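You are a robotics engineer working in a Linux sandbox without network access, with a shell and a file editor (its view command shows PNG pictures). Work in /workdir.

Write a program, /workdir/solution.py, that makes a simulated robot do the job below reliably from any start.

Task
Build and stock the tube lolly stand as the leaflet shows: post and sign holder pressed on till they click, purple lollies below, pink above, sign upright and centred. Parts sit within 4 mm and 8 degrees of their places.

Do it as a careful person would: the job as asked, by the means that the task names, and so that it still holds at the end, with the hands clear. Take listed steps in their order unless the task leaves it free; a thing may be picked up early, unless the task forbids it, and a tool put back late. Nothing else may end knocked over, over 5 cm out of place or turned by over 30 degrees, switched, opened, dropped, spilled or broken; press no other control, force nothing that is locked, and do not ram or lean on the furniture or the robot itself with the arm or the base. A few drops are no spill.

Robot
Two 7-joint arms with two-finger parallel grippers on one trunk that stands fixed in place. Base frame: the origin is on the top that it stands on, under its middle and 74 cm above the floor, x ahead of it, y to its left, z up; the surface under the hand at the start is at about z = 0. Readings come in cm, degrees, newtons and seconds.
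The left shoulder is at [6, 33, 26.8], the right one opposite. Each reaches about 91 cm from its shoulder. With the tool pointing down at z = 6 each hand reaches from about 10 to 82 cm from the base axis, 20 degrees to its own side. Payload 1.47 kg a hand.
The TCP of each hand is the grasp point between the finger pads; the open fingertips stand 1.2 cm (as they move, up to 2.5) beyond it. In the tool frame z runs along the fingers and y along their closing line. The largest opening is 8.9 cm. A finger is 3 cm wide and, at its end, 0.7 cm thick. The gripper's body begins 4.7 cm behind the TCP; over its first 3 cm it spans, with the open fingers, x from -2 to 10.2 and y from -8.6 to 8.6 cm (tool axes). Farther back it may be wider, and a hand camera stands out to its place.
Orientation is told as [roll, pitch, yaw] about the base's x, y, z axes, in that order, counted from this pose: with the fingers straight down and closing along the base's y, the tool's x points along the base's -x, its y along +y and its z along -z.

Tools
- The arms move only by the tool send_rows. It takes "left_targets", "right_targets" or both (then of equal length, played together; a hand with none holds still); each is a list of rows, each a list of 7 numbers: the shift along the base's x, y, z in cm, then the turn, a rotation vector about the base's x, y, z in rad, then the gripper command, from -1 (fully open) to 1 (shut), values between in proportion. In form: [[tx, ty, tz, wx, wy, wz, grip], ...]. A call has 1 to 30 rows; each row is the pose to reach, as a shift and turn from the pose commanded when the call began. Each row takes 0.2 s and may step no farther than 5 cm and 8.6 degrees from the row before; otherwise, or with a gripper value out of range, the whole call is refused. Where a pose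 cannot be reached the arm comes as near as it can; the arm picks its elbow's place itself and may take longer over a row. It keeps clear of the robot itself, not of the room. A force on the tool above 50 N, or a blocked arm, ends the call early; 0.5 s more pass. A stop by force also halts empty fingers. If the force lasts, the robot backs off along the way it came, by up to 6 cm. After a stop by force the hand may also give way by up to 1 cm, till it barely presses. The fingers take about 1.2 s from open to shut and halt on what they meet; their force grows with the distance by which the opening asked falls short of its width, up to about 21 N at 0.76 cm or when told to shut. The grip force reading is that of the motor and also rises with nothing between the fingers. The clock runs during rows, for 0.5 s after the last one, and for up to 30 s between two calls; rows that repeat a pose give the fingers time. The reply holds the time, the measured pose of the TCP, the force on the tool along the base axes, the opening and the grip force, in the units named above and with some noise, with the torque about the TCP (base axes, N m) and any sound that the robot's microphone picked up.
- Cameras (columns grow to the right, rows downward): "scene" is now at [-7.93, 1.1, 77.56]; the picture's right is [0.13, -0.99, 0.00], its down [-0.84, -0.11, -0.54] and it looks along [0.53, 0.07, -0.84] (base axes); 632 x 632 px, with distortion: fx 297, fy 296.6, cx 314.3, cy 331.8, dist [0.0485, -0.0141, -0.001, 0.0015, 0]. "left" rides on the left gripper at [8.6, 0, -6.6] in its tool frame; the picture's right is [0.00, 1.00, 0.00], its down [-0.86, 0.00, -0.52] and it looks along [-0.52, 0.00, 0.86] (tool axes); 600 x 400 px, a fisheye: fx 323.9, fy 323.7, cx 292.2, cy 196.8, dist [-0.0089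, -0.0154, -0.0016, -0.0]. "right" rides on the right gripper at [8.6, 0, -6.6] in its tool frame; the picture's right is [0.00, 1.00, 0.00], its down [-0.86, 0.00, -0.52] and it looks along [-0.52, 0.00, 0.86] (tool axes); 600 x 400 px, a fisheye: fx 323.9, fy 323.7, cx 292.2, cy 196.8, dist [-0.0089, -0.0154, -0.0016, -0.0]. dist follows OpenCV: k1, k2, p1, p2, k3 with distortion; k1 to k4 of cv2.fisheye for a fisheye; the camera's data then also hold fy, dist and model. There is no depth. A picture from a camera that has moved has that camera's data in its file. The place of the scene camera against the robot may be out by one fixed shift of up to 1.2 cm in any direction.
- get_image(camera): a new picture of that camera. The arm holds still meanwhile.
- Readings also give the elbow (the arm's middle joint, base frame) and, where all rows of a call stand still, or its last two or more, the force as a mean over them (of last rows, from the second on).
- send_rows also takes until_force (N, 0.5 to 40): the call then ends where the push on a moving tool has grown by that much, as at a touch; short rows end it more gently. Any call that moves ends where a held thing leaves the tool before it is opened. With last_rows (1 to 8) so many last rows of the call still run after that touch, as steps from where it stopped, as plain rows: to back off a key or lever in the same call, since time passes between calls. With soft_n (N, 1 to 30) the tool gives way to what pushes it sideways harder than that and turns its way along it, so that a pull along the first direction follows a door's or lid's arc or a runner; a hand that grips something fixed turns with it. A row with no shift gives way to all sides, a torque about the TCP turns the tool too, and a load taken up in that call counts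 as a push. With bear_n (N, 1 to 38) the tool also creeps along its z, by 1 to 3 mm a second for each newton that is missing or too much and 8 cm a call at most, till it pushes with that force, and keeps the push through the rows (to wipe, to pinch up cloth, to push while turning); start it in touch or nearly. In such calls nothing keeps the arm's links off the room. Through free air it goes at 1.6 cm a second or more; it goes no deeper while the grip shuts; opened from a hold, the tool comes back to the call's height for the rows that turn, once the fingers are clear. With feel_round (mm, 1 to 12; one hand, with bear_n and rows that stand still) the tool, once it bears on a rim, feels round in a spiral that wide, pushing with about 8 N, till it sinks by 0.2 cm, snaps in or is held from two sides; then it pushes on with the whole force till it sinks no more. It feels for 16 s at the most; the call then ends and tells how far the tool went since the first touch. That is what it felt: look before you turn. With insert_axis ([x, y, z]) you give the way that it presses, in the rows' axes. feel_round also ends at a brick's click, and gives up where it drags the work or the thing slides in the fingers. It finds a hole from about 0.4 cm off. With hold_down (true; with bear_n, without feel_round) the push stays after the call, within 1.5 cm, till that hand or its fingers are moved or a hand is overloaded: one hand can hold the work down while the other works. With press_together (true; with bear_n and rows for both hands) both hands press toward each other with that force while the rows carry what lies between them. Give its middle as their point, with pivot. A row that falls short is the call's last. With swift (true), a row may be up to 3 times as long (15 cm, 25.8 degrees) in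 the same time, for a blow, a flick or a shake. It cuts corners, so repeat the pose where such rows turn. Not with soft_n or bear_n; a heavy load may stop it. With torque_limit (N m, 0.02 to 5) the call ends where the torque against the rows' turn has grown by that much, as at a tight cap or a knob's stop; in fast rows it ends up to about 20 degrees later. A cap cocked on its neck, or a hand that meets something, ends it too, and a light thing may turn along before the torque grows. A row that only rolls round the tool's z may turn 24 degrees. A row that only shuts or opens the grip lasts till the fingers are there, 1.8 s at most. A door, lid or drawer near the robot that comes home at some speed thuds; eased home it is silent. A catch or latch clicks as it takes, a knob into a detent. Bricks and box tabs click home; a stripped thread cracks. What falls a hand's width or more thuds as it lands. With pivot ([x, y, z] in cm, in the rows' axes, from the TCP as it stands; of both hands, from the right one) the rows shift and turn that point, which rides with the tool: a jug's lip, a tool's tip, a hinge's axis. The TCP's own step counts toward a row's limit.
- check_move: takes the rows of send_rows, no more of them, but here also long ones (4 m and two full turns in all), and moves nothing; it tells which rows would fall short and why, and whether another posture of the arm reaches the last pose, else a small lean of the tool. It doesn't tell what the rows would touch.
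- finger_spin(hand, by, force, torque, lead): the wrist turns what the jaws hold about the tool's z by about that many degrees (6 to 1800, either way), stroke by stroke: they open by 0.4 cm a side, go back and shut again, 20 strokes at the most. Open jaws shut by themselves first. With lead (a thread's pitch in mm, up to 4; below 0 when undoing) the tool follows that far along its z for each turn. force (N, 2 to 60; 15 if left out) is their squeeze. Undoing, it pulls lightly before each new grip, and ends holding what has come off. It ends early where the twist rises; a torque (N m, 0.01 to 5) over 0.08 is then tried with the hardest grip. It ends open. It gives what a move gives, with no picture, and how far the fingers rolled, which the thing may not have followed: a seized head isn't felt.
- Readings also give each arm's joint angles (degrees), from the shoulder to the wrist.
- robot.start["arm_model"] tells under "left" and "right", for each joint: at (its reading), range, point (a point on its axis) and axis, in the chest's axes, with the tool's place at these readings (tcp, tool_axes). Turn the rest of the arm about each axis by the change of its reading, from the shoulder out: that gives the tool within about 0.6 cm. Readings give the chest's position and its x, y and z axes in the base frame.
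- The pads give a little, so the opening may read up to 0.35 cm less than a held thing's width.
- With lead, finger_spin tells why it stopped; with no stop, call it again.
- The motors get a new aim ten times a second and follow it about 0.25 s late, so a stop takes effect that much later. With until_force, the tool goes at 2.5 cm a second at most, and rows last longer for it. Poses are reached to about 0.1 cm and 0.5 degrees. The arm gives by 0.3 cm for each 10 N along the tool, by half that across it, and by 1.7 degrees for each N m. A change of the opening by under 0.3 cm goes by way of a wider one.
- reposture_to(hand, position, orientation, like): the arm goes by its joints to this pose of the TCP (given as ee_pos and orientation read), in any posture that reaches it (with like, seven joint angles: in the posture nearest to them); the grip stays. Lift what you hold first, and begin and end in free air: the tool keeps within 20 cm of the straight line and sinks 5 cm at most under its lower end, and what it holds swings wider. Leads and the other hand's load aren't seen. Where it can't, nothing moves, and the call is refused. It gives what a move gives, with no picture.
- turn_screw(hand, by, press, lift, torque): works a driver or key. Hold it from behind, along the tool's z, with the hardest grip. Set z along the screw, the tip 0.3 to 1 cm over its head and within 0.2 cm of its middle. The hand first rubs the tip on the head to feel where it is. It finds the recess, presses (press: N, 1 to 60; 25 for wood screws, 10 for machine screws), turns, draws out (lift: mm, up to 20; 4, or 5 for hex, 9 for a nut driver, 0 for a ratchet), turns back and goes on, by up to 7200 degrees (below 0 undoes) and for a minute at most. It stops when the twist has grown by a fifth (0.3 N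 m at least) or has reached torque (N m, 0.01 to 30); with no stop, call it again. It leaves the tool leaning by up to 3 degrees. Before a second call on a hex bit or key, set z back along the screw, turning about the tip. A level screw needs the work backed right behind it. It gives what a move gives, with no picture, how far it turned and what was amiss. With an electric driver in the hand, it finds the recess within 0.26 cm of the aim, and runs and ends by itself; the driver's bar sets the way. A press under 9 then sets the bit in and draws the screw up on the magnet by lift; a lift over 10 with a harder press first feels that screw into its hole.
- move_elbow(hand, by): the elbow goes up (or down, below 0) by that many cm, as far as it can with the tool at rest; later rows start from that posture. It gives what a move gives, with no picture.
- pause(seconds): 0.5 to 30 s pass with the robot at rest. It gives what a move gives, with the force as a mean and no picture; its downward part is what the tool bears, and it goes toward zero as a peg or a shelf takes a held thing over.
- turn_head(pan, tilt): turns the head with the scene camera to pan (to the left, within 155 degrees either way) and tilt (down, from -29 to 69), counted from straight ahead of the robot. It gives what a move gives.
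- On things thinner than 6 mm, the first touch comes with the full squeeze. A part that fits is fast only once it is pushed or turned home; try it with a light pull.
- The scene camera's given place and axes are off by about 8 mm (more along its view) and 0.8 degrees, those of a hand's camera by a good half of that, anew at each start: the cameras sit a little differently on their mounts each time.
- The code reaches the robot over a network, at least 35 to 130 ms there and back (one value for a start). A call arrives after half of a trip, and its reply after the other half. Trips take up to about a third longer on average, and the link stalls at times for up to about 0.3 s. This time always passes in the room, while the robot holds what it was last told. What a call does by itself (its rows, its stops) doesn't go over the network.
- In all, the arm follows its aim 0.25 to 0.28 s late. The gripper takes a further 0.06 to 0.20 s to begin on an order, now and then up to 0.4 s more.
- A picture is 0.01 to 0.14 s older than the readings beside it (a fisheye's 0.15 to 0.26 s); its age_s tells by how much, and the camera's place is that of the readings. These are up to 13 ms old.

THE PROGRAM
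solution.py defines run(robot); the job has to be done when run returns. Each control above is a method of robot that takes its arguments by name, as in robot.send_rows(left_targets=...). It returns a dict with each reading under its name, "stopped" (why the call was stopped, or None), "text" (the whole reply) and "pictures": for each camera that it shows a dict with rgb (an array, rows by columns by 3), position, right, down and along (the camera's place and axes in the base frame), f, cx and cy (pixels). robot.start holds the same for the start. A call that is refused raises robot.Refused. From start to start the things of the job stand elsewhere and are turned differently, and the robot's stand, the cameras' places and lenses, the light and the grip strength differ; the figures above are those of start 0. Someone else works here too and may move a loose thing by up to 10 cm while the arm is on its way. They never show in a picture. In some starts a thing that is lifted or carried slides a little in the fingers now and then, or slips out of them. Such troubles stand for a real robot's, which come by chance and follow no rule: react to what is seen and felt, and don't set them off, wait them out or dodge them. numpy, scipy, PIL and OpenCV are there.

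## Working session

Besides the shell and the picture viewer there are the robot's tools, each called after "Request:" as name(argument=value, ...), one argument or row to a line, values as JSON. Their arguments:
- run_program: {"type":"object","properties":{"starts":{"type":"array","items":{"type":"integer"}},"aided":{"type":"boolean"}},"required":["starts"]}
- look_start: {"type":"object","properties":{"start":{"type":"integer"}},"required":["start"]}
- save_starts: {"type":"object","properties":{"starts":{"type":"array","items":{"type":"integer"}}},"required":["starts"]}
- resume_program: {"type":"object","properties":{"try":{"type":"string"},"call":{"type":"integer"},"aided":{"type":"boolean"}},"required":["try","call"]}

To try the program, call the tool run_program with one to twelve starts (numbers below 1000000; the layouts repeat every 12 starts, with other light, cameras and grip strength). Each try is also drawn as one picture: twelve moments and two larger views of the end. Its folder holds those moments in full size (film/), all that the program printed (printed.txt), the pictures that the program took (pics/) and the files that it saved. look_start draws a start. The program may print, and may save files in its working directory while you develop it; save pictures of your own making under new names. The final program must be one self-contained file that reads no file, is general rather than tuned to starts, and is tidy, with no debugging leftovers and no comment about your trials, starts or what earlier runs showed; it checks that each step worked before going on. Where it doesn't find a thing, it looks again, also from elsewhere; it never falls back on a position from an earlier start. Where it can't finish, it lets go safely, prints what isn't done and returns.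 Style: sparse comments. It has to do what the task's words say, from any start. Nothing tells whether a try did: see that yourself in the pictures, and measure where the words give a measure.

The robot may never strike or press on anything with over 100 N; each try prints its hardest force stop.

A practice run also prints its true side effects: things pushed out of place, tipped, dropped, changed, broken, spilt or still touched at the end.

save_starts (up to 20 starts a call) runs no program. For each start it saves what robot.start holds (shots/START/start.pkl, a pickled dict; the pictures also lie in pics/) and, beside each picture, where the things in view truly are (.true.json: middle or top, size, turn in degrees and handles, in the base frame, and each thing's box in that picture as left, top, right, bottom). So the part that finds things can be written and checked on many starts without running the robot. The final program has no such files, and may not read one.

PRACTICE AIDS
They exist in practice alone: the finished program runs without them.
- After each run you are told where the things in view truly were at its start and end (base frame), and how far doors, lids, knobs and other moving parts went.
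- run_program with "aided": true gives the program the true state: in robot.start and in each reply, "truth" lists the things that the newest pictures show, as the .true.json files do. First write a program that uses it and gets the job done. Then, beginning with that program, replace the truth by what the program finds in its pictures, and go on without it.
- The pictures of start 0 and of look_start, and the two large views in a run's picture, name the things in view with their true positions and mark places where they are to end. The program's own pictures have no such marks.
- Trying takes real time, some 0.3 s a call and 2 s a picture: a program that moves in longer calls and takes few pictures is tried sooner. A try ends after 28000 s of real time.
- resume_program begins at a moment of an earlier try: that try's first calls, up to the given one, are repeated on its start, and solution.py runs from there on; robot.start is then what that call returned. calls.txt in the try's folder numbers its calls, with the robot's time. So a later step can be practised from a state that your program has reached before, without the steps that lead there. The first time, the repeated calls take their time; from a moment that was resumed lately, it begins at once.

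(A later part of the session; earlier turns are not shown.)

Request:
run_program(
  starts=[60,61,62,63,64,65,66,67,68,69,70,71],
  aided=false,
)

```text
start 60: the program ran to its end; ended at 720 s after 325 calls; force stops 0; side effects: none; picture: runs/032_start60/film.png
truly, at the start (base frame, cm): weighted stand foot middle [36.8, -4.1, 1.9], turned 82.0 degrees; upper tier middle [35.0, 17.2, 1.2], turned 46.0 degrees; stand sign middle [20.5, -8.8, 5.1], turned -68.0 degrees; purple tube lolly middle [30.7, 51.3, 4.0], turned -66.0 degrees; purple tube lolly middle [48.6, 39.6, 4.0], turned -71.0 degrees; purple tube lolly middle [22.3, 19.3, 4.0], turned 115.0 degrees; purple tube lolly middle [46.8, 28.1, 4.0], turned 18.0 degrees; pink tube lolly middle [31.0, -16.5, 4.0], turned 3.0 degrees; pink tube lolly middle [20.2, -16.9, 4.0], turned 93.0 degrees; pink tube lolly middle [37.7, -36.1, 4.0], turned -101.0 degrees; stand post middle [19.4, 11.4, 8.2], turned -108.0 degrees; leaflet middle [59.6, 10.8, 13.3], turned -90.0 degrees; sign rest middle [20.5, -8.8, 1.0], turned -68.0 degrees; strawberry lolly tray middle [33.0, -25.0, 1.1], turned -90.0 degrees; grape lolly tray middle [33.0, 39.0, 1.1], turned -90.0 degrees; parts block middle [18.4, 8.1, 1.3], turned -108.0 degrees
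truly, at the end (base frame, cm): weighted stand foot middle [36.8, -4.1, 1.9], turned 82.0 degrees; upper tier middle [35.0, 17.2, 1.2], turned 46.0 degrees; stand sign middle [20.5, -8.8, 5.1], turned -68.0 degrees; purple tube lolly middle [30.7, 51.3, 4.0], turned -66.0 degrees; purple tube lolly middle [48.6, 39.6, 4.0], turned -71.0 degrees; purple tube lolly middle [22.3, 19.3, 4.0], turned 115.0 degrees; purple tube lolly middle [46.8, 28.1, 4.0], turned 18.0 degrees; pink tube lolly middle [14.6, -18.0, 4.0], turned 124.0 degrees; pink tube lolly middle [31.0, -16.5, 4.0], turned 3.0 degrees; pink tube lolly middle [20.2, -16.9, 4.0], turned 93.0 degrees; pink tube lolly middle [37.7, -36.1, 4.0], turned -101.0 degrees; stand post middle [19.4, 11.4, 8.2], turned -108.0 degrees; sign holder middle [3.4, 17.2, 3.9], turned -92.0 degrees; grape lolly tray middle [33.0, 39.0, 1.1], turned -90.0 degrees; strawberry lolly tray middle [33.0, -25.0, 1.1], turned -90.0 degrees; leaflet middle [59.6, 10.8, 13.3], turned -90.0 degrees
Setback: zero-size array to reduction operation minimum which has no identity.
Setback: zero-size array to reduction operation minimum which has no identity.
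Setback: zero-size array to reduction operation minimum which has no identity.
Setback: zero-size array to reduction operation minimum which has no identity.
Setback: zero-size array to reduction operation minimum which has no identity.
Setback: zero-size array to reduction operation minimum which has no identity.
Setback: zero-size array to reduction operation minimum which has no identity.
Setback: zero-size array to reduction operation minimum which has no identity.
Setback: zero-size array to reduction operation minimum which has no identity.
Setback: zero-size array to reduction operation minimum which has no identity.
Not done: purple, purple, purple, purple, post, tier, holder, pink, pink, pink, pink, sign

start 61: the program ran to its end; ended at 701 s after 326 calls; force stops 0; side effects: none; picture: runs/032_start61/film.png
truly, at the start (base frame, cm): weighted stand foot middle [35.8, 6.4, 1.9], turned -90.0 degrees; upper tier middle [34.1, 23.3, 1.2], turned -98.0 degrees; stand sign middle [29.3, -8.8, 5.1], turned -123.0 degrees; purple tube lolly middle [19.4, 18.9, 4.0], turned 9.0 degrees; purple tube lolly middle [38.9, 50.4, 4.0], turned 110.0 degrees; purple tube lolly middle [13.8, 43.5, 4.0], turned 22.0 degrees; purple tube lolly middle [6.8, 12.1, 4.0], turned 19.0 degrees; pink tube lolly middle [48.2, -19.1, 4.0], turned -57.0 degrees; pink tube lolly middle [35.5, -33.9, 4.4], turned 132.0 degrees; pink tube lolly middle [29.3, -22.8, 4.4], turned -167.0 degrees; pink tube lolly middle [26.5, -16.5, 4.0], turned -11.0 degrees; stand post middle [20.3, 10.2, 8.2], turned -83.0 degrees; sign holder middle [23.6, -4.0, 0.8], turned 176.0 degrees; leaflet middle [57.8, 14.1, 13.3], turned -91.0 degrees; sign rest middle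 [29.3, -8.9, 1.0], turned -123.0 degrees; grape lolly tray middle [33.0, 39.0, 1.1], turned -90.0 degrees
truly, at the end (base frame, cm): weighted stand foot middle [35.8, 6.4, 1.9], turned -90.0 degrees; upper tier middle [34.1, 23.3, 1.2], turned -98.0 degrees; stand sign middle [29.3, -8.8, 5.1], turned -123.0 degrees; purple tube lolly middle [19.4, 18.9, 4.0], turned 9.0 degrees; purple tube lolly middle [38.9, 50.4, 4.0], turned 110.0 degrees; purple tube lolly middle [13.8, 43.5, 4.0], turned 22.0 degrees; purple tube lolly middle [6.8, 12.1, 4.0], turned 19.0 degrees; pink tube lolly middle [48.2, -19.1, 4.0], turned -57.0 degrees; pink tube lolly middle [35.5, -33.9, 4.4], turned 132.0 degrees; pink tube lolly middle [29.3, -22.8, 4.4], turned -167.0 degrees; pink tube lolly middle [26.5, -16.5, 4.0], turned -11.0 degrees; stand post middle [20.3, 10.2, 8.2], turned -83.0 degrees; sign holder middle [23.6, -4.0, 0.8], turned 176.0 degrees; strawberry lolly tray middle [33.6, -29.0, 1.1], turned -102.0 degrees; leaflet middle [57.8, 14.1, 13.3], turned -91.0 degrees; grape lolly tray middle [33.0, 39.0, 1.1], turned -90.0 degrees
Setback: zero-size array to reduction operation minimum which has no identity.
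Setback: zero-size array to reduction operation minimum which has no identity.
Setback: zero-size array to reduction operation minimum which has no identity.
Setback: zero-size array to reduction operation minimum which has no identity.
Setback: zero-size array to reduction operation minimum which has no identity.
Setback: zero-size array to reduction operation minimum which has no identity.
Setback: zero-size array to reduction operation minimum which has no identity.
Setback: zero-size array to reduction operation minimum which has no identity.
Setback: zero-size array to reduction operation minimum which has no identity.
Setback: zero-size array to reduction operation minimum which has no identity.
Not done: purple, purple, purple, purple, post, tier, holder, pink, pink, pink, pink, sign

start 62: the program ran to its end; ended at 971 s after 380 calls; force stops 0; side effects: none; picture: runs/032_start62/film.png
truly, at the start (base frame, cm): weighted stand foot middle [35.1, 10.8, 1.9], turned -93.0 degrees; upper tier middle [24.6, 28.4, 1.2], turned -79.0 degrees; stand sign middle [22.2, -6.0, 5.1], turned -91.0 degrees; purple tube lolly middle [39.0, 24.0, 4.0], turned -86.0 degrees; purple tube lolly middle [12.8, 24.4, 4.0], turned -122.0 degrees; purple tube lolly middle [52.7, 31.3, 4.0], turned 41.0 degrees; purple tube lolly middle [44.7, 54.0, 4.0], turned 117.0 degrees; pink tube lolly middle [14.5, 0.4, 4.0], turned -29.0 degrees; pink tube lolly middle [15.5, -13.9, 4.0], turned 21.0 degrees; pink tube lolly middle [39.2, -9.5, 4.0], turned -131.0 degrees; pink tube lolly middle [23.5, -16.8, 4.0], turned -7.0 degrees; stand post middle [18.5, 15.8, 8.2], turned -94.0 degrees; sign holder middle [31.0, -3.1, 3.9], turned 98.0 degrees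; leaflet middle [56.4, 4.4, 13.3], turned -90.0 degrees; grape lolly tray middle [33.0, 44.0, 1.1], turned -90.0 degrees; strawberry lolly tray middle [36.6, -17.4, 1.1], turned -104.0 degrees
truly, at the end (base frame, cm): weighted stand foot middle [35.1, 10.8, 1.9], turned -93.0 degrees; upper tier middle [24.6, 28.4, 1.2], turned -79.0 degrees; stand sign middle [22.2, -6.0, 5.1], turned -91.0 degrees; purple tube lolly middle [39.0, 24.0, 4.0], turned -86.0 degrees; purple tube lolly middle [12.8, 24.4, 4.0], turned -122.0 degrees; purple tube lolly middle [52.7, 31.3, 4.0], turned 41.0 degrees; purple tube lolly middle [44.7, 54.0, 4.0], turned 117.0 degrees; pink tube lolly middle [14.5, 0.4, 4.0], turned -29.0 degrees; pink tube lolly middle [15.5, -13.9, 4.0], turned 21.0 degrees; pink tube lolly middle [39.2, -9.5, 4.0], turned -131.0 degrees; pink tube lolly middle [23.5, -16.8, 4.0], turned -7.0 degrees; stand post middle [18.5, 15.8, 8.2], turned -94.0 degrees; sign holder middle [31.0, -3.1, 3.9], turned 98.0 degrees; grape lolly tray middle [33.0, 44.0, 1.1], turned -90.0 degrees; strawberry lolly tray middle [36.6, -17.4, 1.1], turned -104.0 degrees
Setback: zero-size array to reduction operation minimum which has no identity.
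Setback: zero-size array to reduction operation minimum which has no identity.
Setback: zero-size array to reduction operation minimum which has no identity.
Setback: zero-size array to reduction operation minimum which has no identity.
Setback: zero-size array to reduction operation minimum which has no identity.
Setback: zero-size array to reduction operation minimum which has no identity.
Setback: zero-size array to reduction operation minimum which has no identity.
Setback: zero-size array to reduction operation minimum which has no identity.
Setback: zero-size array to reduction operation minimum which has no identity.
Setback: zero-size array to reduction operation minimum which has no identity.
Not done: purple, purple, purple, purple, post, tier, holder, pink, pink, pink, pink, sign

start 63: the program ran to its end; ended at 750 s after 330 calls; force stops 0; side effects: none; picture: runs/032_start63/film.png
truly, at the start (base frame, cm): weighted stand foot middle [36.8, 5.2, 1.9], turned -97.0 degrees; upper tier middle [17.4, 23.2, 1.2], turned 96.0 degrees; stand sign middle [16.3, -14.7, 5.1], turned -63.0 degrees; purple tube lolly middle [54.4, 40.1, 4.0], turned -158.0 degrees; purple tube lolly middle [15.2, 13.3, 4.0], turned 74.0 degrees; purple tube lolly middle [31.8, 32.3, 4.4], turned -62.0 degrees; purple tube lolly middle [33.8, 19.6, 4.0], turned 64.0 degrees; pink tube lolly middle [50.0, -23.4, 4.0], turned 96.0 degrees; pink tube lolly middle [45.5, -28.9, 4.0], turned -65.0 degrees; pink tube lolly middle [37.4, -10.2, 4.0], turned 164.0 degrees; pink tube lolly middle [33.7, -16.1, 4.0], turned -132.0 degrees; stand post middle [21.8, 6.5, 8.2], turned -91.0 degrees; sign holder middle [14.3, -4.8, 3.9], turned 36.0 degrees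; grape lolly tray middle [37.3, 30.8, 1.1], turned -89.0 degrees; leaflet middle [59.2, 3.6, 13.3], turned -94.0 degrees; parts block middle [21.8, 3.0, 1.3], turned -91.0 degrees
truly, at the end (base frame, cm): weighted stand foot middle [36.8, 5.2, 1.9], turned -97.0 degrees; upper tier middle [17.4, 23.2, 1.2], turned 96.0 degrees; stand sign middle [16.3, -14.7, 5.1], turned -63.0 degrees; purple tube lolly middle [54.4, 40.1, 4.0], turned -158.0 degrees; purple tube lolly middle [15.2, 13.3, 4.0], turned 74.0 degrees; purple tube lolly middle [31.8, 32.3, 4.4], turned -62.0 degrees; purple tube lolly middle [33.8, 19.6, 4.0], turned 64.0 degrees; pink tube lolly middle [50.0, -23.4, 4.0], turned 96.0 degrees; pink tube lolly middle [45.5, -28.9, 4.0], turned -65.0 degrees; pink tube lolly middle [37.4, -10.2, 4.0], turned 164.0 degrees; pink tube lolly middle [33.7, -16.1, 4.0], turned -132.0 degrees; stand post middle [21.8, 6.5, 8.2], turned -91.0 degrees; sign holder middle [14.3, -4.8, 3.9], turned 36.0 degrees; grape lolly tray middle [37.3, 30.8, 1.1], turned -89.0 degrees; strawberry lolly tray middle [33.0, -30.0, 1.1], turned -90.0 degrees
Setback: zero-size array to reduction operation minimum which has no identity.
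Setback: zero-size array to reduction operation minimum which has no identity.
Setback: zero-size array to reduction operation minimum which has no identity.
Setback: zero-size array to reduction operation minimum which has no identity.
Setback: zero-size array to reduction operation minimum which has no identity.
Setback: zero-size array to reduction operation minimum which has no identity.
Setback: zero-size array to reduction operation minimum which has no identity.
Setback: zero-size array to reduction operation minimum which has no identity.
Setback: zero-size array to reduction operation minimum which has no identity.
Setback: zero-size array to reduction operation minimum which has no identity.
Not done: purple, purple, purple, purple, post, tier, holder, pink, pink, pink, pink, sign

start 64: the program ran to its end; ended at 748 s after 329 calls; force stops 0; side effects: none; picture: runs/032_start64/film.png
truly, at the start (base frame, cm): weighted stand foot middle [34.1, 5.9, 1.9], turned -92.0 degrees; upper tier middle [17.0, 18.2, 1.2], turned 78.0 degrees; stand sign middle [24.7, -12.5, 5.1], turned -104.0 degrees; purple tube lolly middle [30.1, 20.1, 4.0], turned -30.0 degrees; purple tube lolly middle [42.7, 18.6, 4.0], turned 75.0 degrees; purple tube lolly middle [22.9, 31.2, 4.0], turned 60.0 degrees; purple tube lolly middle [46.5, 34.2, 4.4], turned 64.0 degrees; pink tube lolly middle [37.9, -9.8, 4.0], turned 22.0 degrees; pink tube lolly middle [17.8, -15.4, 4.0], turned -168.0 degrees; pink tube lolly middle [39.5, -16.0, 4.0], turned -118.0 degrees; stand post middle [17.0, 4.8, 8.2], turned -99.0 degrees; sign holder middle [47.1, -14.0, 3.9], turned -41.0 degrees; leaflet middle [61.6, -7.7, 13.3], turned -90.0 degrees; strawberry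 lolly tray middle [33.0, -30.0, 1.1], turned -90.0 degrees; sign rest middle [24.7, -12.5, 1.0], turned -104.0 degrees; grape lolly tray middle [41.8, 32.3, 1.1], turned -84.0 degrees
truly, at the end (base frame, cm): weighted stand foot middle [34.1, 5.9, 1.9], turned -92.0 degrees; upper tier middle [17.0, 18.2, 1.2], turned 78.0 degrees; stand sign middle [24.7, -12.5, 5.1], turned -104.0 degrees; purple tube lolly middle [30.1, 20.1, 4.0], turned -30.0 degrees; purple tube lolly middle [42.7, 18.6, 4.0], turned 75.0 degrees; purple tube lolly middle [22.9, 31.2, 4.0], turned 60.0 degrees; purple tube lolly middle [46.5, 34.2, 4.4], turned 64.0 degrees; pink tube lolly middle [37.9, -9.8, 4.0], turned 22.0 degrees; pink tube lolly middle [17.8, -15.4, 4.0], turned -168.0 degrees; pink tube lolly middle [6.3, -22.3, 4.0], turned -104.0 degrees; pink tube lolly middle [39.5, -16.0, 4.0], turned -118.0 degrees; stand post middle [17.0, 4.8, 8.2], turned -99.0 degrees; sign holder middle [47.1, -14.0, 3.9], turned -41.0 degrees; grape lolly tray middle [41.8, 32.3, 1.1], turned -84.0 degrees; strawberry lolly tray middle [33.0, -30.0, 1.1], turned -90.0 degrees
Setback: zero-size array to reduction operation minimum which has no identity.
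Setback: zero-size array to reduction operation minimum which has no identity.
Setback: zero-size array to reduction operation minimum which has no identity.
Setback: zero-size array to reduction operation minimum which has no identity.
Setback: zero-size array to reduction operation minimum which has no identity.
Setback: zero-size array to reduction operation minimum which has no identity.
Setback: zero-size array to reduction operation minimum which has no identity.
Setback: zero-size array to reduction operation minimum which has no identity.
Setback: zero-size array to reduction operation minimum which has no identity.
Setback: zero-size array to reduction operation minimum which has no identity.
Not done: purple, purple, purple, purple, post, tier, holder, pink, pink, pink, pink, sign

start 65: the program ran to its end; ended at 681 s after 322 calls; force stops 0; side effects: none; picture: runs/032_start65/film.png
truly, at the start (base frame, cm): weighted stand foot middle [37.4, 5.3, 1.9], turned -82.0 degrees; upper tier middle [25.0, 24.3, 1.2], turned -92.0 degrees; stand sign middle [21.2, -15.0, 5.1], turned -91.0 degrees; purple tube lolly middle [46.1, 28.6, 4.0], turned 133.0 degrees; purple tube lolly middle [8.8, 19.1, 4.0], turned -125.0 degrees; purple tube lolly middle [42.2, 22.3, 4.0], turned -62.0 degrees; purple tube lolly middle [34.3, 21.3, 4.0], turned 108.0 degrees; pink tube lolly middle [40.1, -9.1, 4.0], turned -176.0 degrees; pink tube lolly middle [34.5, -7.7, 4.0], turned 3.0 degrees; pink tube lolly middle [23.3, -3.9, 4.0], turned 44.0 degrees; pink tube lolly middle [25.2, -35.9, 4.0], turned -159.0 degrees; stand post middle [17.8, 10.2, 8.2], turned -77.0 degrees; sign holder middle [10.4, -5.2, 3.9], turned -163.0 degrees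; grape lolly tray middle [33.0, 39.0, 1.1], turned -90.0 degrees; strawberry lolly tray middle [33.0, -25.0, 1.1], turned -90.0 degrees; sign rest middle [21.2, -15.0, 1.0], turned -91.0 degrees
truly, at the end (base frame, cm): weighted stand foot middle [37.4, 5.3, 1.9], turned -82.0 degrees; upper tier middle [25.0, 24.3, 1.2], turned -92.0 degrees; stand sign middle [21.2, -15.0, 5.1], turned -91.0 degrees; purple tube lolly middle [46.1, 28.6, 4.0], turned 133.0 degrees; purple tube lolly middle [8.8, 19.1, 4.0], turned -125.0 degrees; purple tube lolly middle [42.2, 22.3, 4.0], turned -62.0 degrees; purple tube lolly middle [34.3, 21.3, 4.0], turned 108.0 degrees; pink tube lolly middle [40.1, -9.1, 4.0], turned -176.0 degrees; pink tube lolly middle [34.5, -7.7, 4.0], turned 3.0 degrees; pink tube lolly middle [23.3, -3.9, 4.0], turned 44.0 degrees; pink tube lolly middle [25.2, -35.9, 4.0], turned -159.0 degrees; stand post middle [17.8, 10.2, 8.2], turned -77.0 degrees; sign holder middle [10.4, -5.2, 3.9], turned -163.0 degrees; grape lolly tray middle [33.0, 39.0, 1.1], turned -90.0 degrees; strawberry lolly tray middle [33.0, -25.0, 1.1], turned -90.0 degrees; leaflet middle [59.7, 9.2, 13.3], turned -91.0 degrees
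Setback: zero-size array to reduction operation minimum which has no identity.
Setback: zero-size array to reduction operation minimum which has no identity.
Setback: zero-size array to reduction operation minimum which has no identity.
Setback: zero-size array to reduction operation minimum which has no identity.
Setback: zero-size array to reduction operation minimum which has no identity.
Setback: zero-size array to reduction operation minimum which has no identity.
Setback: zero-size array to reduction operation minimum which has no identity.
Setback: zero-size array to reduction operation minimum which has no identity.
Setback: zero-size array to reduction operation minimum which has no identity.
Setback: zero-size array to reduction operation minimum which has no identity.
Not done: purple, purple, purple, purple, post, tier, holder, pink, pink, pink, pink, sign

start 66: the program ran to its end; ended at 715 s after 325 calls; force stops 0; side effects: none; picture: runs/032_start66/film.png
truly, at the start (base frame, cm): weighted stand foot middle [35.7, 1.4, 1.9], turned 94.0 degrees; upper tier middle [35.9, 19.0, 1.2], turned -86.0 degrees; stand sign middle [19.8, -8.0, 5.1], turned -85.0 degrees; purple tube lolly middle [25.0, 27.0, 4.0], turned 69.0 degrees; purple tube lolly middle [13.2, 25.9, 4.0], turned -121.0 degrees; purple tube lolly middle [45.0, 31.3, 4.0], turned 2.0 degrees; purple tube lolly middle [20.5, 42.7, 4.0], turned 96.0 degrees; pink tube lolly middle [22.9, -19.1, 4.0], turned -123.0 degrees; pink tube lolly middle [44.1, -14.5, 4.0], turned -27.0 degrees; pink tube lolly middle [49.3, -31.6, 4.0], turned 40.0 degrees; pink tube lolly middle [10.8, -2.9, 4.0], turned -123.0 degrees; stand post middle [18.9, 9.7, 8.2],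 turned -71.0 degrees; sign holder middle [23.2, 17.9, 3.9], turned -82.0 degrees; leaflet middle [58.5, 3.2, 13.3], turned -92.0 degrees; grape lolly tray middle [33.0, 39.0, 1.1], turned -90.0 degrees; strawberry lolly tray middle [33.0, -25.0, 1.1], turned -90.0 degrees
truly, at the end (base frame, cm): weighted stand foot middle [35.7, 1.4, 1.9], turned 94.0 degrees; upper tier middle [35.9, 19.0, 1.2], turned -86.0 degrees; stand sign middle [19.8, -8.0, 5.1], turned -85.0 degrees; purple tube lolly middle [25.0, 27.0, 4.0], turned 69.0 degrees; purple tube lolly middle [13.2, 25.9, 4.0], turned -121.0 degrees; purple tube lolly middle [45.0, 31.3, 4.0], turned 2.0 degrees; purple tube lolly middle [20.5, 42.7, 4.0], turned 96.0 degrees; pink tube lolly middle [22.9, -19.1, 4.0], turned -123.0 degrees; pink tube lolly middle [44.1, -14.5, 4.0], turned -27.0 degrees; pink tube lolly middle [49.3, -31.6, 4.0], turned 40.0 degrees; pink tube lolly middle [10.8, -2.9, 4.0], turned -123.0 degrees; stand post middle [18.9, 9.7, 8.2], turned -71.0 degrees; sign holder middle [23.2, 17.9, 3.9], turned -82.0 degrees; grape lolly tray middle [33.0, 39.0, 1.1], turned -90.0 degrees; strawberry lolly tray middle [33.0, -25.0, 1.1], turned -90.0 degrees
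Setback: zero-size array to reduction operation minimum which has no identity.
Setback: zero-size array to reduction operation minimum which has no identity.
Setback: zero-size array to reduction operation minimum which has no identity.
Setback: zero-size array to reduction operation minimum which has no identity.
Setback: zero-size array to reduction operation minimum which has no identity.
Setback: zero-size array to reduction operation minimum which has no identity.
Setback: zero-size array to reduction operation minimum which has no identity.
Setback: zero-size array to reduction operation minimum which has no identity.
Setback: zero-size array to reduction operation minimum which has no identity.
Setback: zero-size array to reduction operation minimum which has no identity.
Not done: purple, purple, purple, purple, post, tier, holder, pink, pink, pink, pink, sign

start 67: the program ran to its end; ended at 684 s after 321 calls; force stops 0; side effects: none; picture: runs/032_start67/film.png
truly, at the start (base frame, cm): weighted stand foot middle [39.5, 4.4, 1.9], turned -3.0 degrees; upper tier middle [38.0, 22.4, 1.2], turned 177.0 degrees; stand sign middle [13.3, 2.7, 5.1], turned -98.0 degrees; purple tube lolly middle [39.2, 38.0, 4.4], turned 35.0 degrees; purple tube lolly middle [51.6, 37.8, 4.0], turned 59.0 degrees; purple tube lolly middle [9.9, 25.6, 4.0], turned -162.0 degrees; purple tube lolly middle [32.0, 54.0, 4.0], turned -80.0 degrees; pink tube lolly middle [20.8, -11.9, 4.0], turned 109.0 degrees; pink tube lolly middle [27.2, 1.0, 4.0], turned 80.0 degrees; pink tube lolly middle [14.9, -13.5, 4.0], turned -56.0 degrees; pink tube lolly middle [27.4, -12.5, 4.0], turned -94.0 degrees; stand post middle [16.8, 20.1, 8.2], turned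 -60.0 degrees; sign holder middle [24.3, 8.5, 1.7], turned -58.0 degrees; grape lolly tray middle [35.8, 39.4, 1.1], turned -91.0 degrees; leaflet middle [61.0, 4.2, 13.3], turned -90.0 degrees; strawberry lolly tray middle [33.0, -25.0, 1.1], turned -90.0 degrees
truly, at the end (base frame, cm): weighted stand foot middle [39.5, 4.4, 1.9], turned -3.0 degrees; upper tier middle [38.0, 22.4, 1.2], turned 177.0 degrees; stand sign middle [13.3, 2.7, 5.1], turned -98.0 degrees; purple tube lolly middle [39.2, 38.0, 4.4], turned 35.0 degrees; purple tube lolly middle [51.6, 37.8, 4.0], turned 59.0 degrees; purple tube lolly middle [9.9, 25.6, 4.0], turned -162.0 degrees; purple tube lolly middle [32.0, 54.0, 4.0], turned -80.0 degrees; pink tube lolly middle [20.8, -11.9, 4.0], turned 109.0 degrees; pink tube lolly middle [27.2, 1.0, 4.0], turned 80.0 degrees; pink tube lolly middle [14.9, -13.5, 4.0], turned -56.0 degrees; pink tube lolly middle [27.4, -12.5, 4.0], turned -94.0 degrees; stand post middle [16.8, 20.1, 8.2], turned -60.0 degrees; sign holder middle [24.3, 8.5, 1.7], turned -58.0 degrees; grape lolly tray middle [35.8, 39.4, 1.1], turned -91.0 degrees; strawberry lolly tray middle [33.0, -25.0, 1.1], turned -90.0 degrees
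Setback: zero-size array to reduction operation minimum which has no identity.
Setback: zero-size array to reduction operation minimum which has no identity.
Setback: zero-size array to reduction operation minimum which has no identity.
Setback: zero-size array to reduction operation minimum which has no identity.
Setback: zero-size array to reduction operation minimum which has no identity.
Setback: zero-size array to reduction operation minimum which has no identity.
Setback: zero-size array to reduction operation minimum which has no identity.
Setback: zero-size array to reduction operation minimum which has no identity.
Setback: zero-size array to reduction operation minimum which has no identity.
Setback: zero-size array to reduction operation minimum which has no identity.
Not done: purple, purple, purple, purple, post, tier, holder, pink, pink, pink, pink, sign

start 68: the program ran to its end; ended at 632 s after 288 calls; force stops 0; side effects: none; picture: runs/032_start68/film.png
truly, at the start (base frame, cm): weighted stand foot middle [39.3, -5.7, 1.9], turned -86.0 degrees; upper tier middle [13.4, 19.2, 1.2], turned -12.0 degrees; stand sign middle [11.6, -14.1, 5.1], turned -86.0 degrees; purple tube lolly middle [42.3, 7.1, 4.0], turned 139.0 degrees; purple tube lolly middle [51.9, 38.3, 4.0], turned 41.0 degrees; purple tube lolly middle [44.1, 14.4, 4.0], turned 100.0 degrees; purple tube lolly middle [37.1, 7.5, 4.0], turned -16.0 degrees; pink tube lolly middle [24.9, -11.7, 4.0], turned -74.0 degrees; pink tube lolly middle [32.8, -22.7, 4.0], turned -56.0 degrees; pink tube lolly middle [37.1, -51.0, 4.0], turned -114.0 degrees; pink tube lolly middle [21.8, -38.3, 4.0], turned -151.0 degrees; stand post middle [20.1, 6.1, 8.2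], turned -129.0 degrees; sign holder middle [22.5, -17.7, 3.9], turned -73.0 degrees; strawberry lolly tray middle [33.0, -35.0, 1.1], turned -90.0 degrees; leaflet middle [61.4, -8.1, 13.3], turned -91.0 degrees; sign rest middle [11.6, -14.1, 1.0], turned -86.0 degrees
truly, at the end (base frame, cm): weighted stand foot middle [39.3, -5.7, 1.9], turned -86.0 degrees; upper tier middle [13.4, 19.2, 1.2], turned -12.0 degrees; stand sign middle [11.6, -14.1, 5.1], turned -86.0 degrees; purple tube lolly middle [42.3, 7.1, 4.0], turned 139.0 degrees; purple tube lolly middle [51.9, 38.3, 4.0], turned 41.0 degrees; purple tube lolly middle [44.1, 14.4, 4.0], turned 100.0 degrees; purple tube lolly middle [37.1, 7.5, 4.0], turned -16.0 degrees; pink tube lolly middle [24.9, -11.7, 4.0], turned -74.0 degrees; pink tube lolly middle [32.8, -22.7, 4.0], turned -56.0 degrees; pink tube lolly middle [37.1, -51.0, 4.0], turned -114.0 degrees; pink tube lolly middle [21.8, -38.3, 4.0], turned -151.0 degrees; stand post middle [20.1, 6.1, 8.2], turned -129.0 degrees; sign holder middle [22.5, -17.7, 3.9], turned -73.0 degrees; strawberry lolly tray middle [33.0, -35.0, 1.1], turned -90.0 degrees; grape lolly tray middle [33.0, 29.0, 1.1], turned -90.0 degrees; leaflet middle [61.4, -8.1, 13.3], turned -91.0 degrees
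Setback: zero-size array to reduction operation minimum which has no identity.
Setback: zero-size array to reduction operation minimum which has no identity.
Setback: zero-size array to reduction operation minimum which has no identity.
Setback: zero-size array to reduction operation minimum which has no identity.
Setback: zero-size array to reduction operation minimum which has no identity.
Setback: zero-size array to reduction operation minimum which has no identity.
Setback: zero-size array to reduction operation minimum which has no identity.
Setback: zero-size array to reduction operation minimum which has no identity.
Setback: zero-size array to reduction operation minimum which has no identity.
Setback: zero-size array to reduction operation minimum which has no identity.
Not done: purple, purple, purple, purple, post, tier, holder, pink, pink, pink, pink, sign

start 69: the program ran to its end; ended at 767 s after 333 calls; force stops 0; side effects: none; picture: runs/032_start69/film.png
truly, at the start (base frame, cm): weighted stand foot middle [33.6, 3.1, 1.9], turned -90.0 degrees; upper tier middle [15.6, 17.6, 1.2], turned -59.0 degrees; stand sign middle [16.0, -13.9, 5.1], turned -76.0 degrees; purple tube lolly middle [28.3, 44.9, 4.0], turned 146.0 degrees; purple tube lolly middle [16.4, 36.4, 4.0], turned -135.0 degrees; purple tube lolly middle [8.1, 43.8, 4.0], turned 160.0 degrees; purple tube lolly middle [27.0, 22.1, 4.0], turned -43.0 degrees; pink tube lolly middle [20.1, -4.1, 4.0], turned -31.0 degrees; pink tube lolly middle [24.1, -17.3, 4.0], turned 42.0 degrees; pink tube lolly middle [4.7, -15.8, 4.0], turned -3.0 degrees; pink tube lolly middle [29.2, -33.9, 4.4], turned 150.0 degrees; stand post middle [13.0, 4.2, 8.2],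 turned -90.0 degrees; sign holder middle [29.4, -15.8, 3.9], turned 163.0 degrees; leaflet middle [55.6, -1.6, 13.3], turned -89.0 degrees; grape lolly tray middle [28.0, 34.0, 1.1], turned -90.0 degrees; strawberry lolly tray middle [34.5, -34.0, 1.1], turned -120.0 degrees
truly, at the end (base frame, cm): weighted stand foot middle [33.6, 3.1, 1.9], turned -90.0 degrees; upper tier middle [15.6, 17.6, 1.2], turned -59.0 degrees; stand sign middle [16.0, -13.9, 5.1], turned -76.0 degrees; purple tube lolly middle [28.3, 44.9, 4.0], turned 146.0 degrees; purple tube lolly middle [16.4, 36.4, 4.0], turned -135.0 degrees; purple tube lolly middle [8.1, 43.8, 4.0], turned 160.0 degrees; purple tube lolly middle [27.0, 22.1, 4.0], turned -43.0 degrees; pink tube lolly middle [20.1, -4.1, 4.0], turned -31.0 degrees; pink tube lolly middle [24.1, -17.3, 4.0], turned 42.0 degrees; pink tube lolly middle [4.7, -15.8, 4.0], turned -3.0 degrees; pink tube lolly middle [29.2, -33.9, 4.4], turned 150.0 degrees; stand post middle [13.0, 4.2, 8.2], turned -90.0 degrees; sign holder middle [29.4, -15.8, 3.9], turned 163.0 degrees; strawberry lolly tray middle [34.5, -34.0, 1.1], turned -120.0 degrees; grape lolly tray middle [28.0, 34.0, 1.1], turned -90.0 degrees
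Setback: zero-size array to reduction operation minimum which has no identity.
Setback: zero-size array to reduction operation minimum which has no identity.
Setback: zero-size array to reduction operation minimum which has no identity.
Setback: zero-size array to reduction operation minimum which has no identity.
Setback: zero-size array to reduction operation minimum which has no identity.
Setback: zero-size array to reduction operation minimum which has no identity.
Setback: zero-size array to reduction operation minimum which has no identity.
Setback: zero-size array to reduction operation minimum which has no identity.
Setback: zero-size array to reduction operation minimum which has no identity.
Setback: zero-size array to reduction operation minimum which has no identity.
Not done: purple, purple, purple, purple, post, tier, holder, pink, pink, pink, pink, sign

start 70: the program ran to its end; ended at 688 s after 326 calls; force stops 0; side effects: none; picture: runs/032_start70/film.png
truly, at the start (base frame, cm): weighted stand foot middle [40.5, 1.0, 1.9], turned 0.0 degrees; upper tier middle [36.4, 20.7, 1.2], turned -93.0 degrees; stand sign middle [21.9, -12.3, 5.1], turned -84.0 degrees; purple tube lolly middle [20.3, 27.3, 4.0], turned 2.0 degrees; purple tube lolly middle [25.9, 23.5, 4.0], turned -78.0 degrees; purple tube lolly middle [45.8, 37.4, 4.0], turned 176.0 degrees; purple tube lolly middle [22.8, 49.9, 4.0], turned 73.0 degrees; pink tube lolly middle [31.1, -17.7, 4.0], turned 175.0 degrees; pink tube lolly middle [44.0, -13.2, 4.0], turned 102.0 degrees; pink tube lolly middle [27.7, -6.3, 4.0], turned -20.0 degrees; pink tube lolly middle [44.5, -31.1, 4.0], turned -41.0 degrees; stand post middle [22.6, 9.7, 8.2], turned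 -109.0 degrees; sign holder middle [13.7, 18.4, 3.9], turned -149.0 degrees; leaflet middle [61.4, 5.7, 13.3], turned -90.0 degrees; grape lolly tray middle [33.0, 39.0, 1.1], turned -90.0 degrees; parts block middle [21.5, 6.4, 1.3], turned -109.0 degrees
truly, at the end (base frame, cm): weighted stand foot middle [40.5, 1.0, 1.9], turned 0.0 degrees; upper tier middle [36.4, 20.7, 1.2], turned -93.0 degrees; stand sign middle [21.9, -12.3, 5.1], turned -84.0 degrees; purple tube lolly middle [20.3, 27.3, 4.0], turned 2.0 degrees; purple tube lolly middle [25.9, 23.5, 4.0], turned -78.0 degrees; purple tube lolly middle [45.8, 37.4, 4.0], turned 176.0 degrees; purple tube lolly middle [22.8, 49.9, 4.0], turned 73.0 degrees; pink tube lolly middle [31.1, -17.7, 4.0], turned 175.0 degrees; pink tube lolly middle [44.0, -13.2, 4.0], turned 102.0 degrees; pink tube lolly middle [27.7, -6.3, 4.0], turned -20.0 degrees; pink tube lolly middle [44.5, -31.1, 4.0], turned -41.0 degrees; stand post middle [22.6, 9.7, 8.2], turned -109.0 degrees; sign holder middle [13.7, 18.4, 3.9], turned -149.0 degrees; grape lolly tray middle [33.0, 39.0, 1.1], turned -90.0 degrees; strawberry lolly tray middle [33.9, -25.5, 1.1], turned -86.0 degrees
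Setback: zero-size array to reduction operation minimum which has no identity.
Setback: zero-size array to reduction operation minimum which has no identity.
Setback: zero-size array to reduction operation minimum which has no identity.
Setback: zero-size array to reduction operation minimum which has no identity.
Setback: zero-size array to reduction operation minimum which has no identity.
Setback: zero-size array to reduction operation minimum which has no identity.
Setback: zero-size array to reduction operation minimum which has no identity.
Setback: zero-size array to reduction operation minimum which has no identity.
Setback: zero-size array to reduction operation minimum which has no identity.
Setback: zero-size array to reduction operation minimum which has no identity.
Not done: purple, purple, purple, purple, post, tier, holder, pink, pink, pink, pink, sign

start 71: the program ran to its end; ended at 711 s after 326 calls; force stops 0; side effects: none; picture: runs/032_start71/film.png
truly, at the start (base frame, cm): weighted stand foot middle [35.3, 7.7, 1.9], turned -81.0 degrees; upper tier middle [14.6, 21.5, 1.2], turned 3.0 degrees; stand sign middle [23.2, -9.7, 5.1], turned -93.0 degrees; purple tube lolly middle [21.5, 40.1, 4.0], turned -33.0 degrees; purple tube lolly middle [34.6, 49.5, 4.0], turned -44.0 degrees; purple tube lolly middle [44.2, 20.9, 4.0], turned -128.0 degrees; purple tube lolly middle [33.1, 27.9, 4.0], turned -94.0 degrees; pink tube lolly middle [41.4, -16.3, 4.0], turned 129.0 degrees; pink tube lolly middle [41.4, -31.5, 4.4], turned -46.0 degrees; pink tube lolly middle [14.6, -19.5, 4.0], turned -55.0 degrees; pink tube lolly middle [29.7, -10.7, 4.0], turned 81.0 degrees; stand post middle [16.2, 9.1, 8.2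], turned -84.0 degrees; sign holder middle [13.2, -10.4, 3.9], turned 172.0 degrees; grape lolly tray middle [33.0, 39.0, 1.1], turned -90.0 degrees; leaflet middle [59.7, -1.0, 13.3], turned -94.0 degrees; sign rest middle [23.2, -9.7, 1.0], turned -93.0 degrees
truly, at the end (base frame, cm): weighted stand foot middle [35.3, 7.7, 1.9], turned -81.0 degrees; upper tier middle [14.6, 21.5, 1.2], turned 3.0 degrees; stand sign middle [23.2, -9.7, 5.1], turned -93.0 degrees; purple tube lolly middle [21.5, 40.1, 4.0], turned -33.0 degrees; purple tube lolly middle [34.6, 49.5, 4.0], turned -44.0 degrees; purple tube lolly middle [44.2, 20.9, 4.0], turned -128.0 degrees; purple tube lolly middle [33.1, 27.9, 4.0], turned -94.0 degrees; pink tube lolly middle [41.4, -16.3, 4.0], turned 129.0 degrees; pink tube lolly middle [41.4, -31.5, 4.4], turned -46.0 degrees; pink tube lolly middle [14.6, -19.5, 4.0], turned -55.0 degrees; pink tube lolly middle [29.7, -10.7, 4.0], turned 81.0 degrees; stand post middle [16.2, 9.1, 8.2], turned -84.0 degrees; sign holder middle [13.2, -10.4, 3.9], turned 172.0 degrees; strawberry lolly tray middle [36.4, -27.9, 1.1], turned -98.0 degrees; grape lolly tray middle [33.0, 39.0, 1.1], turned -90.0 degrees
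Setback: zero-size array to reduction operation minimum which has no identity.
Setback: zero-size array to reduction operation minimum which has no identity.
Setback: zero-size array to reduction operation minimum which has no identity.
Setback: zero-size array to reduction operation minimum which has no identity.
Setback: zero-size array to reduction operation minimum which has no identity.
Setback: zero-size array to reduction operation minimum which has no identity.
Setback: zero-size array to reduction operation minimum which has no identity.
Setback: zero-size array to reduction operation minimum which has no identity.
Setback: zero-size array to reduction operation minimum which has no identity.
Setback: zero-size array to reduction operation minimum which has no identity.
Not done: purple, purple, purple, purple, post, tier, holder, pink, pink, pink, pink, sign
```

```bash
cd /workdir && cat src/c_zsearch.py && grep -n "def distance_to" -A4 src/*.py
```

```text
# ---------------------------------------------------------------- finding things

def silhouette(view, solids, grow=2):
    mask = np.zeros(view.size[::-1], np.uint8)
    for solid in solids:
        uv = view.project(solid.edges(view.pose[:3, 3], 2.5)[0])
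        if view.shows(uv, -30).any():
            cv2.fillConvexPoly(mask, cv2.convexHull(np.round(uv).astype(np.int32)), 1)
    return cv2.dilate(mask, np.ones((2 * grow + 1,) * 2, np.uint8))


@functools.cache
def probes(kind, count=90):
    """Points inside a part's main paint, and points a little outside it."""
    solids = [s for s in SHAPES[kind] if s.paint == SHAPES[kind][0].paint]
    if kind == "sign":
        solids = [box(11, 0.3, 4, 9), box(11, 0.3, 0, 2)]
    span = np.array([s.pose[:3, 3] + k * (np.abs(s.pose[:3, :3]) @ s.half + 2) for s in solids for k in (-1, 1)])
    points = np.random.default_rng(0).uniform(span.min(0), span.max(0), (30000, 3))
    away = distance_to(solids, points)
    inside, around = points[away < 0][:count], points[(away > 0.9) & (away < 1.8)]
    if kind in ("foot", "tier", "tray", "block"):
        inside, around = points[(away < 0) & (points[:, 2] < 1.8)][:count], around[(around[:, 2] > 0) & (around[:, 2] < 1)]
    elif kind in ("sign", "leaflet"):
        around = around[np.abs(solids[0].local(around)[:, np.argmin(solids[0].half)]) < 0.5]
    return inside[np.argsort(inside[:, 2])], around[:count]


def rests(kind, fallen):
    """The ways a part may stand, or lie when it has fallen."""
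    def turned(poses, period, step):
        return [upright(0, 0, 0, yaw) @ pose for pose in poses for yaw in range(0, period, step)]

    def lying(height, roll=0, slope=0):
        return frame((0, 0, height), turn("y", 90 - slope) @ turn("z", roll))

    if kind == "holder":
        return turned([frame((0, 0, 0.3))], 180, 20) + turned(
            [lying(0.8, 90, -2), lying(1.6, 90, -8), lying(0.8, 90, 15), lying(2.6, 90), lying(1.0, 0, 9), lying(2.0)], 360, 12)
    if kind in LOLLIES:
        return turned([lying(z, 0, slope) for z, slope in ((1.1, 0), (1.3, 15), (3.6, -20), (2.9, 0))], 360, 15) if fallen \
            else [frame((0, 0, z)) for z in (0.2, 1.8)]
    if kind == "post":
        return turned([lying(z, 0, slope) for z, slope in ((1.2, 0), (0.8, 10), (3.2, -10), (3, 0), (1, 25), (6, -22))], 360, 8) \
            if fallen else [frame((0, 0, 0.8))]
    if kind == "sign":
        leaning = [frame((0, 0, z), turn("x", lean)) for z, lean in ((0.2, 90), (2.2, 90), (0.2, 75), (2.4, 104), (0.2, 55), (0.2, 35))]
        return turned(leaning, 360, 8) if fallen else turned([frame((0, 0, 0.6))], 180, 6)
    if kind == "tier" and fallen:
        return turned([frame((0, 0, 5.7 * np.sin(np.radians(lean))), turn("y", lean)) for lean in (12, 25, 45)], 360, 20) \
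            + [frame((0, 0, 2.2)), frame((0, 0, 2.4), turn("y", 180))]
    if kind == "leaflet":
        return [upright(0, 0, 0, yaw) for yaw in range(-15, 16, 3)]
    return turned([np.eye(4)], {"tray": 90, "block": 360}.get(kind, 1), 10)


def floor_under(point, solids):
    """Height of what a thing at this point stands on."""
    start = point + 0.5 * UP
    drops = [s.hit(start, -UP[None])[0] for s in solids]
    return max([0.0] + [start[2] - d for d in drops if d > 0])


def refit(views, kind, pose, others, doubt=0.5, reaches=(9, 5, 3, 2)):
    """A part that stands stays on its floor; one that leans or lies may be anyhow."""
    spin = 0 if kind in LOLLIES else 15
    if lean_of(pose) > 1:
        fit = fit_part(views, kind, pose, doubt * np.array([1, 1, 1, 15, 15, spin]), reaches, others)
        fit.pose = shifted(fit.pose, max(0.0, -apply(fit.pose, outline_points(kind))[:, 2].min()) * UP)
        return fit
    height = pose[2, 3] if kind in ("post", "sign") else floor_under(pose[:3, 3], others)
    return fit_part(views, kind, upright(*pose[:2, 3], height, yaw_of(pose)), doubt * np.array([1, 1, 0, 0, 0, spin]), reaches, others)


def news(fit, views, part, others):
    """A part keeps its known pose unless the fit suits the views clearly better."""
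    known = fit_part(views, part.kind, part.pose, np.zeros(6), (2,), others)
    return fit.pose if fit.support > 1.25 * known.support + 0.03 else part.pose


def best_spin(views, kind, pose, others):
    """Fit a part whose turn about its own axis is not known well."""
    def best(start, yaws, reaches):
        return max((refit(views, kind, start @ upright(0, 0, 0, yaw), others, 0.4, reaches) for yaw in yaws), key=lambda f: f.agreeing)

    if kind == "leaflet":
        return refit(views, kind, pose, others, 1.5, (24, 12, 6, 3))
    if kind == "post":
        return best(refit(views, kind, pose, others).pose, range(-80, 81, 20), (4, 2))
    if kind in ("foot", "tier"):
        plate = refit(views, kind + " plate", pose, others).pose
        return best(best(plate, range(-40, 41, 10), (5, 2)).pose, (0, 90), (2,))
    return refit(views, kind, pose, others)


def wrapper_seen(views, pose):
    """How well the views show a lolly's printed wrapper where the pose puts it."""
    points = apply(pose, [(x, 0.5 * y, z) for z in np.arange(0.8, 4.3, 0.4) for x in (-0.4, 0.4) for y in (-1, 0, 1)])
    return np.mean([sample(v.colour("wrapper"), v.project(points)).mean() for v in views])


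class Search:
    """Finds parts by the share of the views that see their paint in each half-centimetre cell."""

    CELL = 0.5

    def __init__(self, views, low, high):
        self.views, self.corner = views, np.r_[low, 0.25]
        self.size = (*np.ceil((np.asarray(high) - low) / self.CELL).astype(int), 32)

    def maps(self):
        """The pixel of each cell in each view."""
        cells = np.indices(self.size, np.float32).reshape(3, self.size[0], -1).transpose(1, 2, 0)
        cells = cells * np.float32(self.CELL) + self.corner.astype(np.float32)
        backs = [inverse(view.pose).astype(np.float32) for view in self.views]
        return [np.round(v.pixels(cells @ b[:3, :3].T + b[:3, 3])).astype(np.int16) for v, b in zip(self.views, backs)]

    def share(self, paint, known):
        """Pixels that known things of that paint account for have no vote."""
        total = np.zeros((*self.maps[0].shape[:2], 2), np.float32)
        for view, uv in zip(self.views, self.maps):
            spare = 1 - silhouette(view, [s for s in known if s.paint in (paint, "paper", None if paint == "cream" else paint)])
            beside_fingers = ramp(view.tint()[..., 2], -1.6, -1.2) * (paint not in ("paper", "cream"))
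            vote = view.colour(paint) * np.maximum(view.open_pixels(), beside_fingers) * spare
            ballots = np.dstack([vote, np.maximum(vote, view.open_pixels() * np.maximum(spare, 0.15))])
            total += cv2.remap(ballots.astype(np.float32), uv, None, cv2.INTER_NEAREST)
        return (total[..., 0] / (total[..., 1] + 0.7)).reshape(self.size)

    def guesses(self, kind, share, poses, most):
        """Each pose, slid over the table, is scored by its paint inside less its paint around."""
        inside, around = probes(kind)
        anchor = inside[np.linalg.norm(inside - inside.mean(0) - 0.3 * UP, axis=1).argmin()]
        seeds_at = [np.argwhere(share[:, :, level] > 0.2) for level in range(self.size[2])]
        found = []
        for pose in poses:
            origin = apply(pose, anchor)
            seeds = seeds_at[int(np.clip(round((origin[2] - self.corner[2]) / self.CELL), 0, self.size[2] - 1))]
            score = np.zeros(len(seeds))
            for points, sign in ((inside, 1), (around, -1)):
                cells = np.round((apply(pose, points) - (*origin[:2], self.corner[2])) / self.CELL).astype(int)
                cells = cells[(cells[:, 2] >= 0) & (cells[:, 2] < self.size[2])]
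                i, j = (np.clip(seeds[:, None, k] + cells[:, k], 0, self.size[k] - 1) for k in (0, 1))
                score += sign * share[i, j, cells[:, 2]].sum(1) / max(len(cells), 1)
            for k in np.argsort(-score)[:3 if len(poses) > 20 else 100]:
                if score[k] > 0.1:
                    found.append((score[k], shifted(pose, (*(seeds[k] * self.CELL + self.corner[:2] - origin[:2]), 0))))
        found = sorted(found, key=lambda f: -f[0])[:600]
        if kind in LOLLIES and len(poses) > 20:
            found = sorted(((s + wrapper_seen(self.views_of(kind, p), p) - 0.2, p) for s, p in found[:100] if self.views_of(kind, p)),
                           key=lambda f: -f[0])
        chosen = []
        for score, pose in found:
            if score > 0.6 * found[0][0] and len(chosen) < most and all(differ(kind, pose, other, 1.2, 20) for _, other in chosen):
                chosen.append((score, pose))
        return chosen

    def views_of(self, kind, pose):
        return self.views if kind == "leaflet" else views_of(self.views, apply(pose, middle_of(kind)), 5)

    def find(self, kind, known):
        """The fit that best accounts for paint that the known things leave over, or None."""
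        share, fits = self.share(SHAPES[kind][0].paint, known), []
        for fallen in (False, True) if kind in ("tier", "post", "sign", *LOLLIES) else (False,):
            for score, pose in self.guesses(kind, share, rests(kind, fallen), 8 if fallen or kind == "holder" else 3):
                views = self.views_of(kind, pose)
                if len(views) > 1:
                    fit = best_spin(views, kind, pose, known)
                    fit.merit = fit.agreeing / (fit.count + 60) + 0.5 * score
                    vacant = distance_to(known, apply(fit.pose, [middle_of(kind)]))[0] > -0.3
                    if kind in FIXTURES or vacant and sorted(fit.each)[-2] > 0.1:
                        fits.append(fit)
            if any(f.support > 0.45 for f in fits):
                break
        return max((f for f in fits if f.support > (0.1 if kind in FIXTURES else 0.25)), key=lambda f: f.merit, default=None)


def differ(kind, a, b, distance, degrees):
    """Whether two poses of a part are apart by more than that, its symmetry aside."""
    turned = a[:3, :3].T @ b[:3, :3]
    spin = 0 if kind in LOLLIES else abs(wrap(yaw_of(turned), 180))
    return np.linalg.norm(apply(a, middle_of(kind)) - apply(b, middle_of(kind))) > distance or max(lean_of(turned), spin) > degrees


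def calibrate(views, parts, reaches, others=()):
    """Fit the cameras' mounts together with the places of parts that stand flat."""
    cameras = list(dict.fromkeys(v.camera for v in views))
    mounts = [c.mount for c in cameras]
    pairs = [(v, i) for i, part in enumerate(parts) for c in cameras
             for v in views_of([v for v in views if v.camera is c], part.pose[:3, 3], 9)]

    def unpack(x):
        return ({c: m @ twist(x[6 * i:6 * i + 6]) for i, (c, m) in enumerate(zip(cameras, mounts))},
                [p.pose @ upright(a, b, 0, yaw) for p, (a, b, yaw) in zip(parts, x[6 * len(cameras):].reshape(-1, 3))])

    def scene(x):
        mount, poses = unpack(x)
        return [(v, v.told @ mount[v.camera], parts[i].kind, poses[i]) for v, i in pairs]

    def adopt(x):
        for camera, mount in unpack(x)[0].items():
            camera.mount = mount

    fit = Fit(scene, [0.4, 0.4, 0.4, 0.6, 0.6, 0.6] * len(cameras) + [1, 1, 5] * len(parts), reaches, others, adopt)
    adopt(fit.x)
    for part, pose in zip(parts, unpack(fit.x)[1]):
        part.pose = pose
    return fit
src/a2_solid.py:93:def distance_to(solids, points):
src/a2_solid.py-94-    return np.min([s.distance(points) for s in solids], 0)
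src/a2_solid.py-95-
src/a2_solid.py-96-
src/a2_solid.py-97-def in_line(solids, eye, rays):
```

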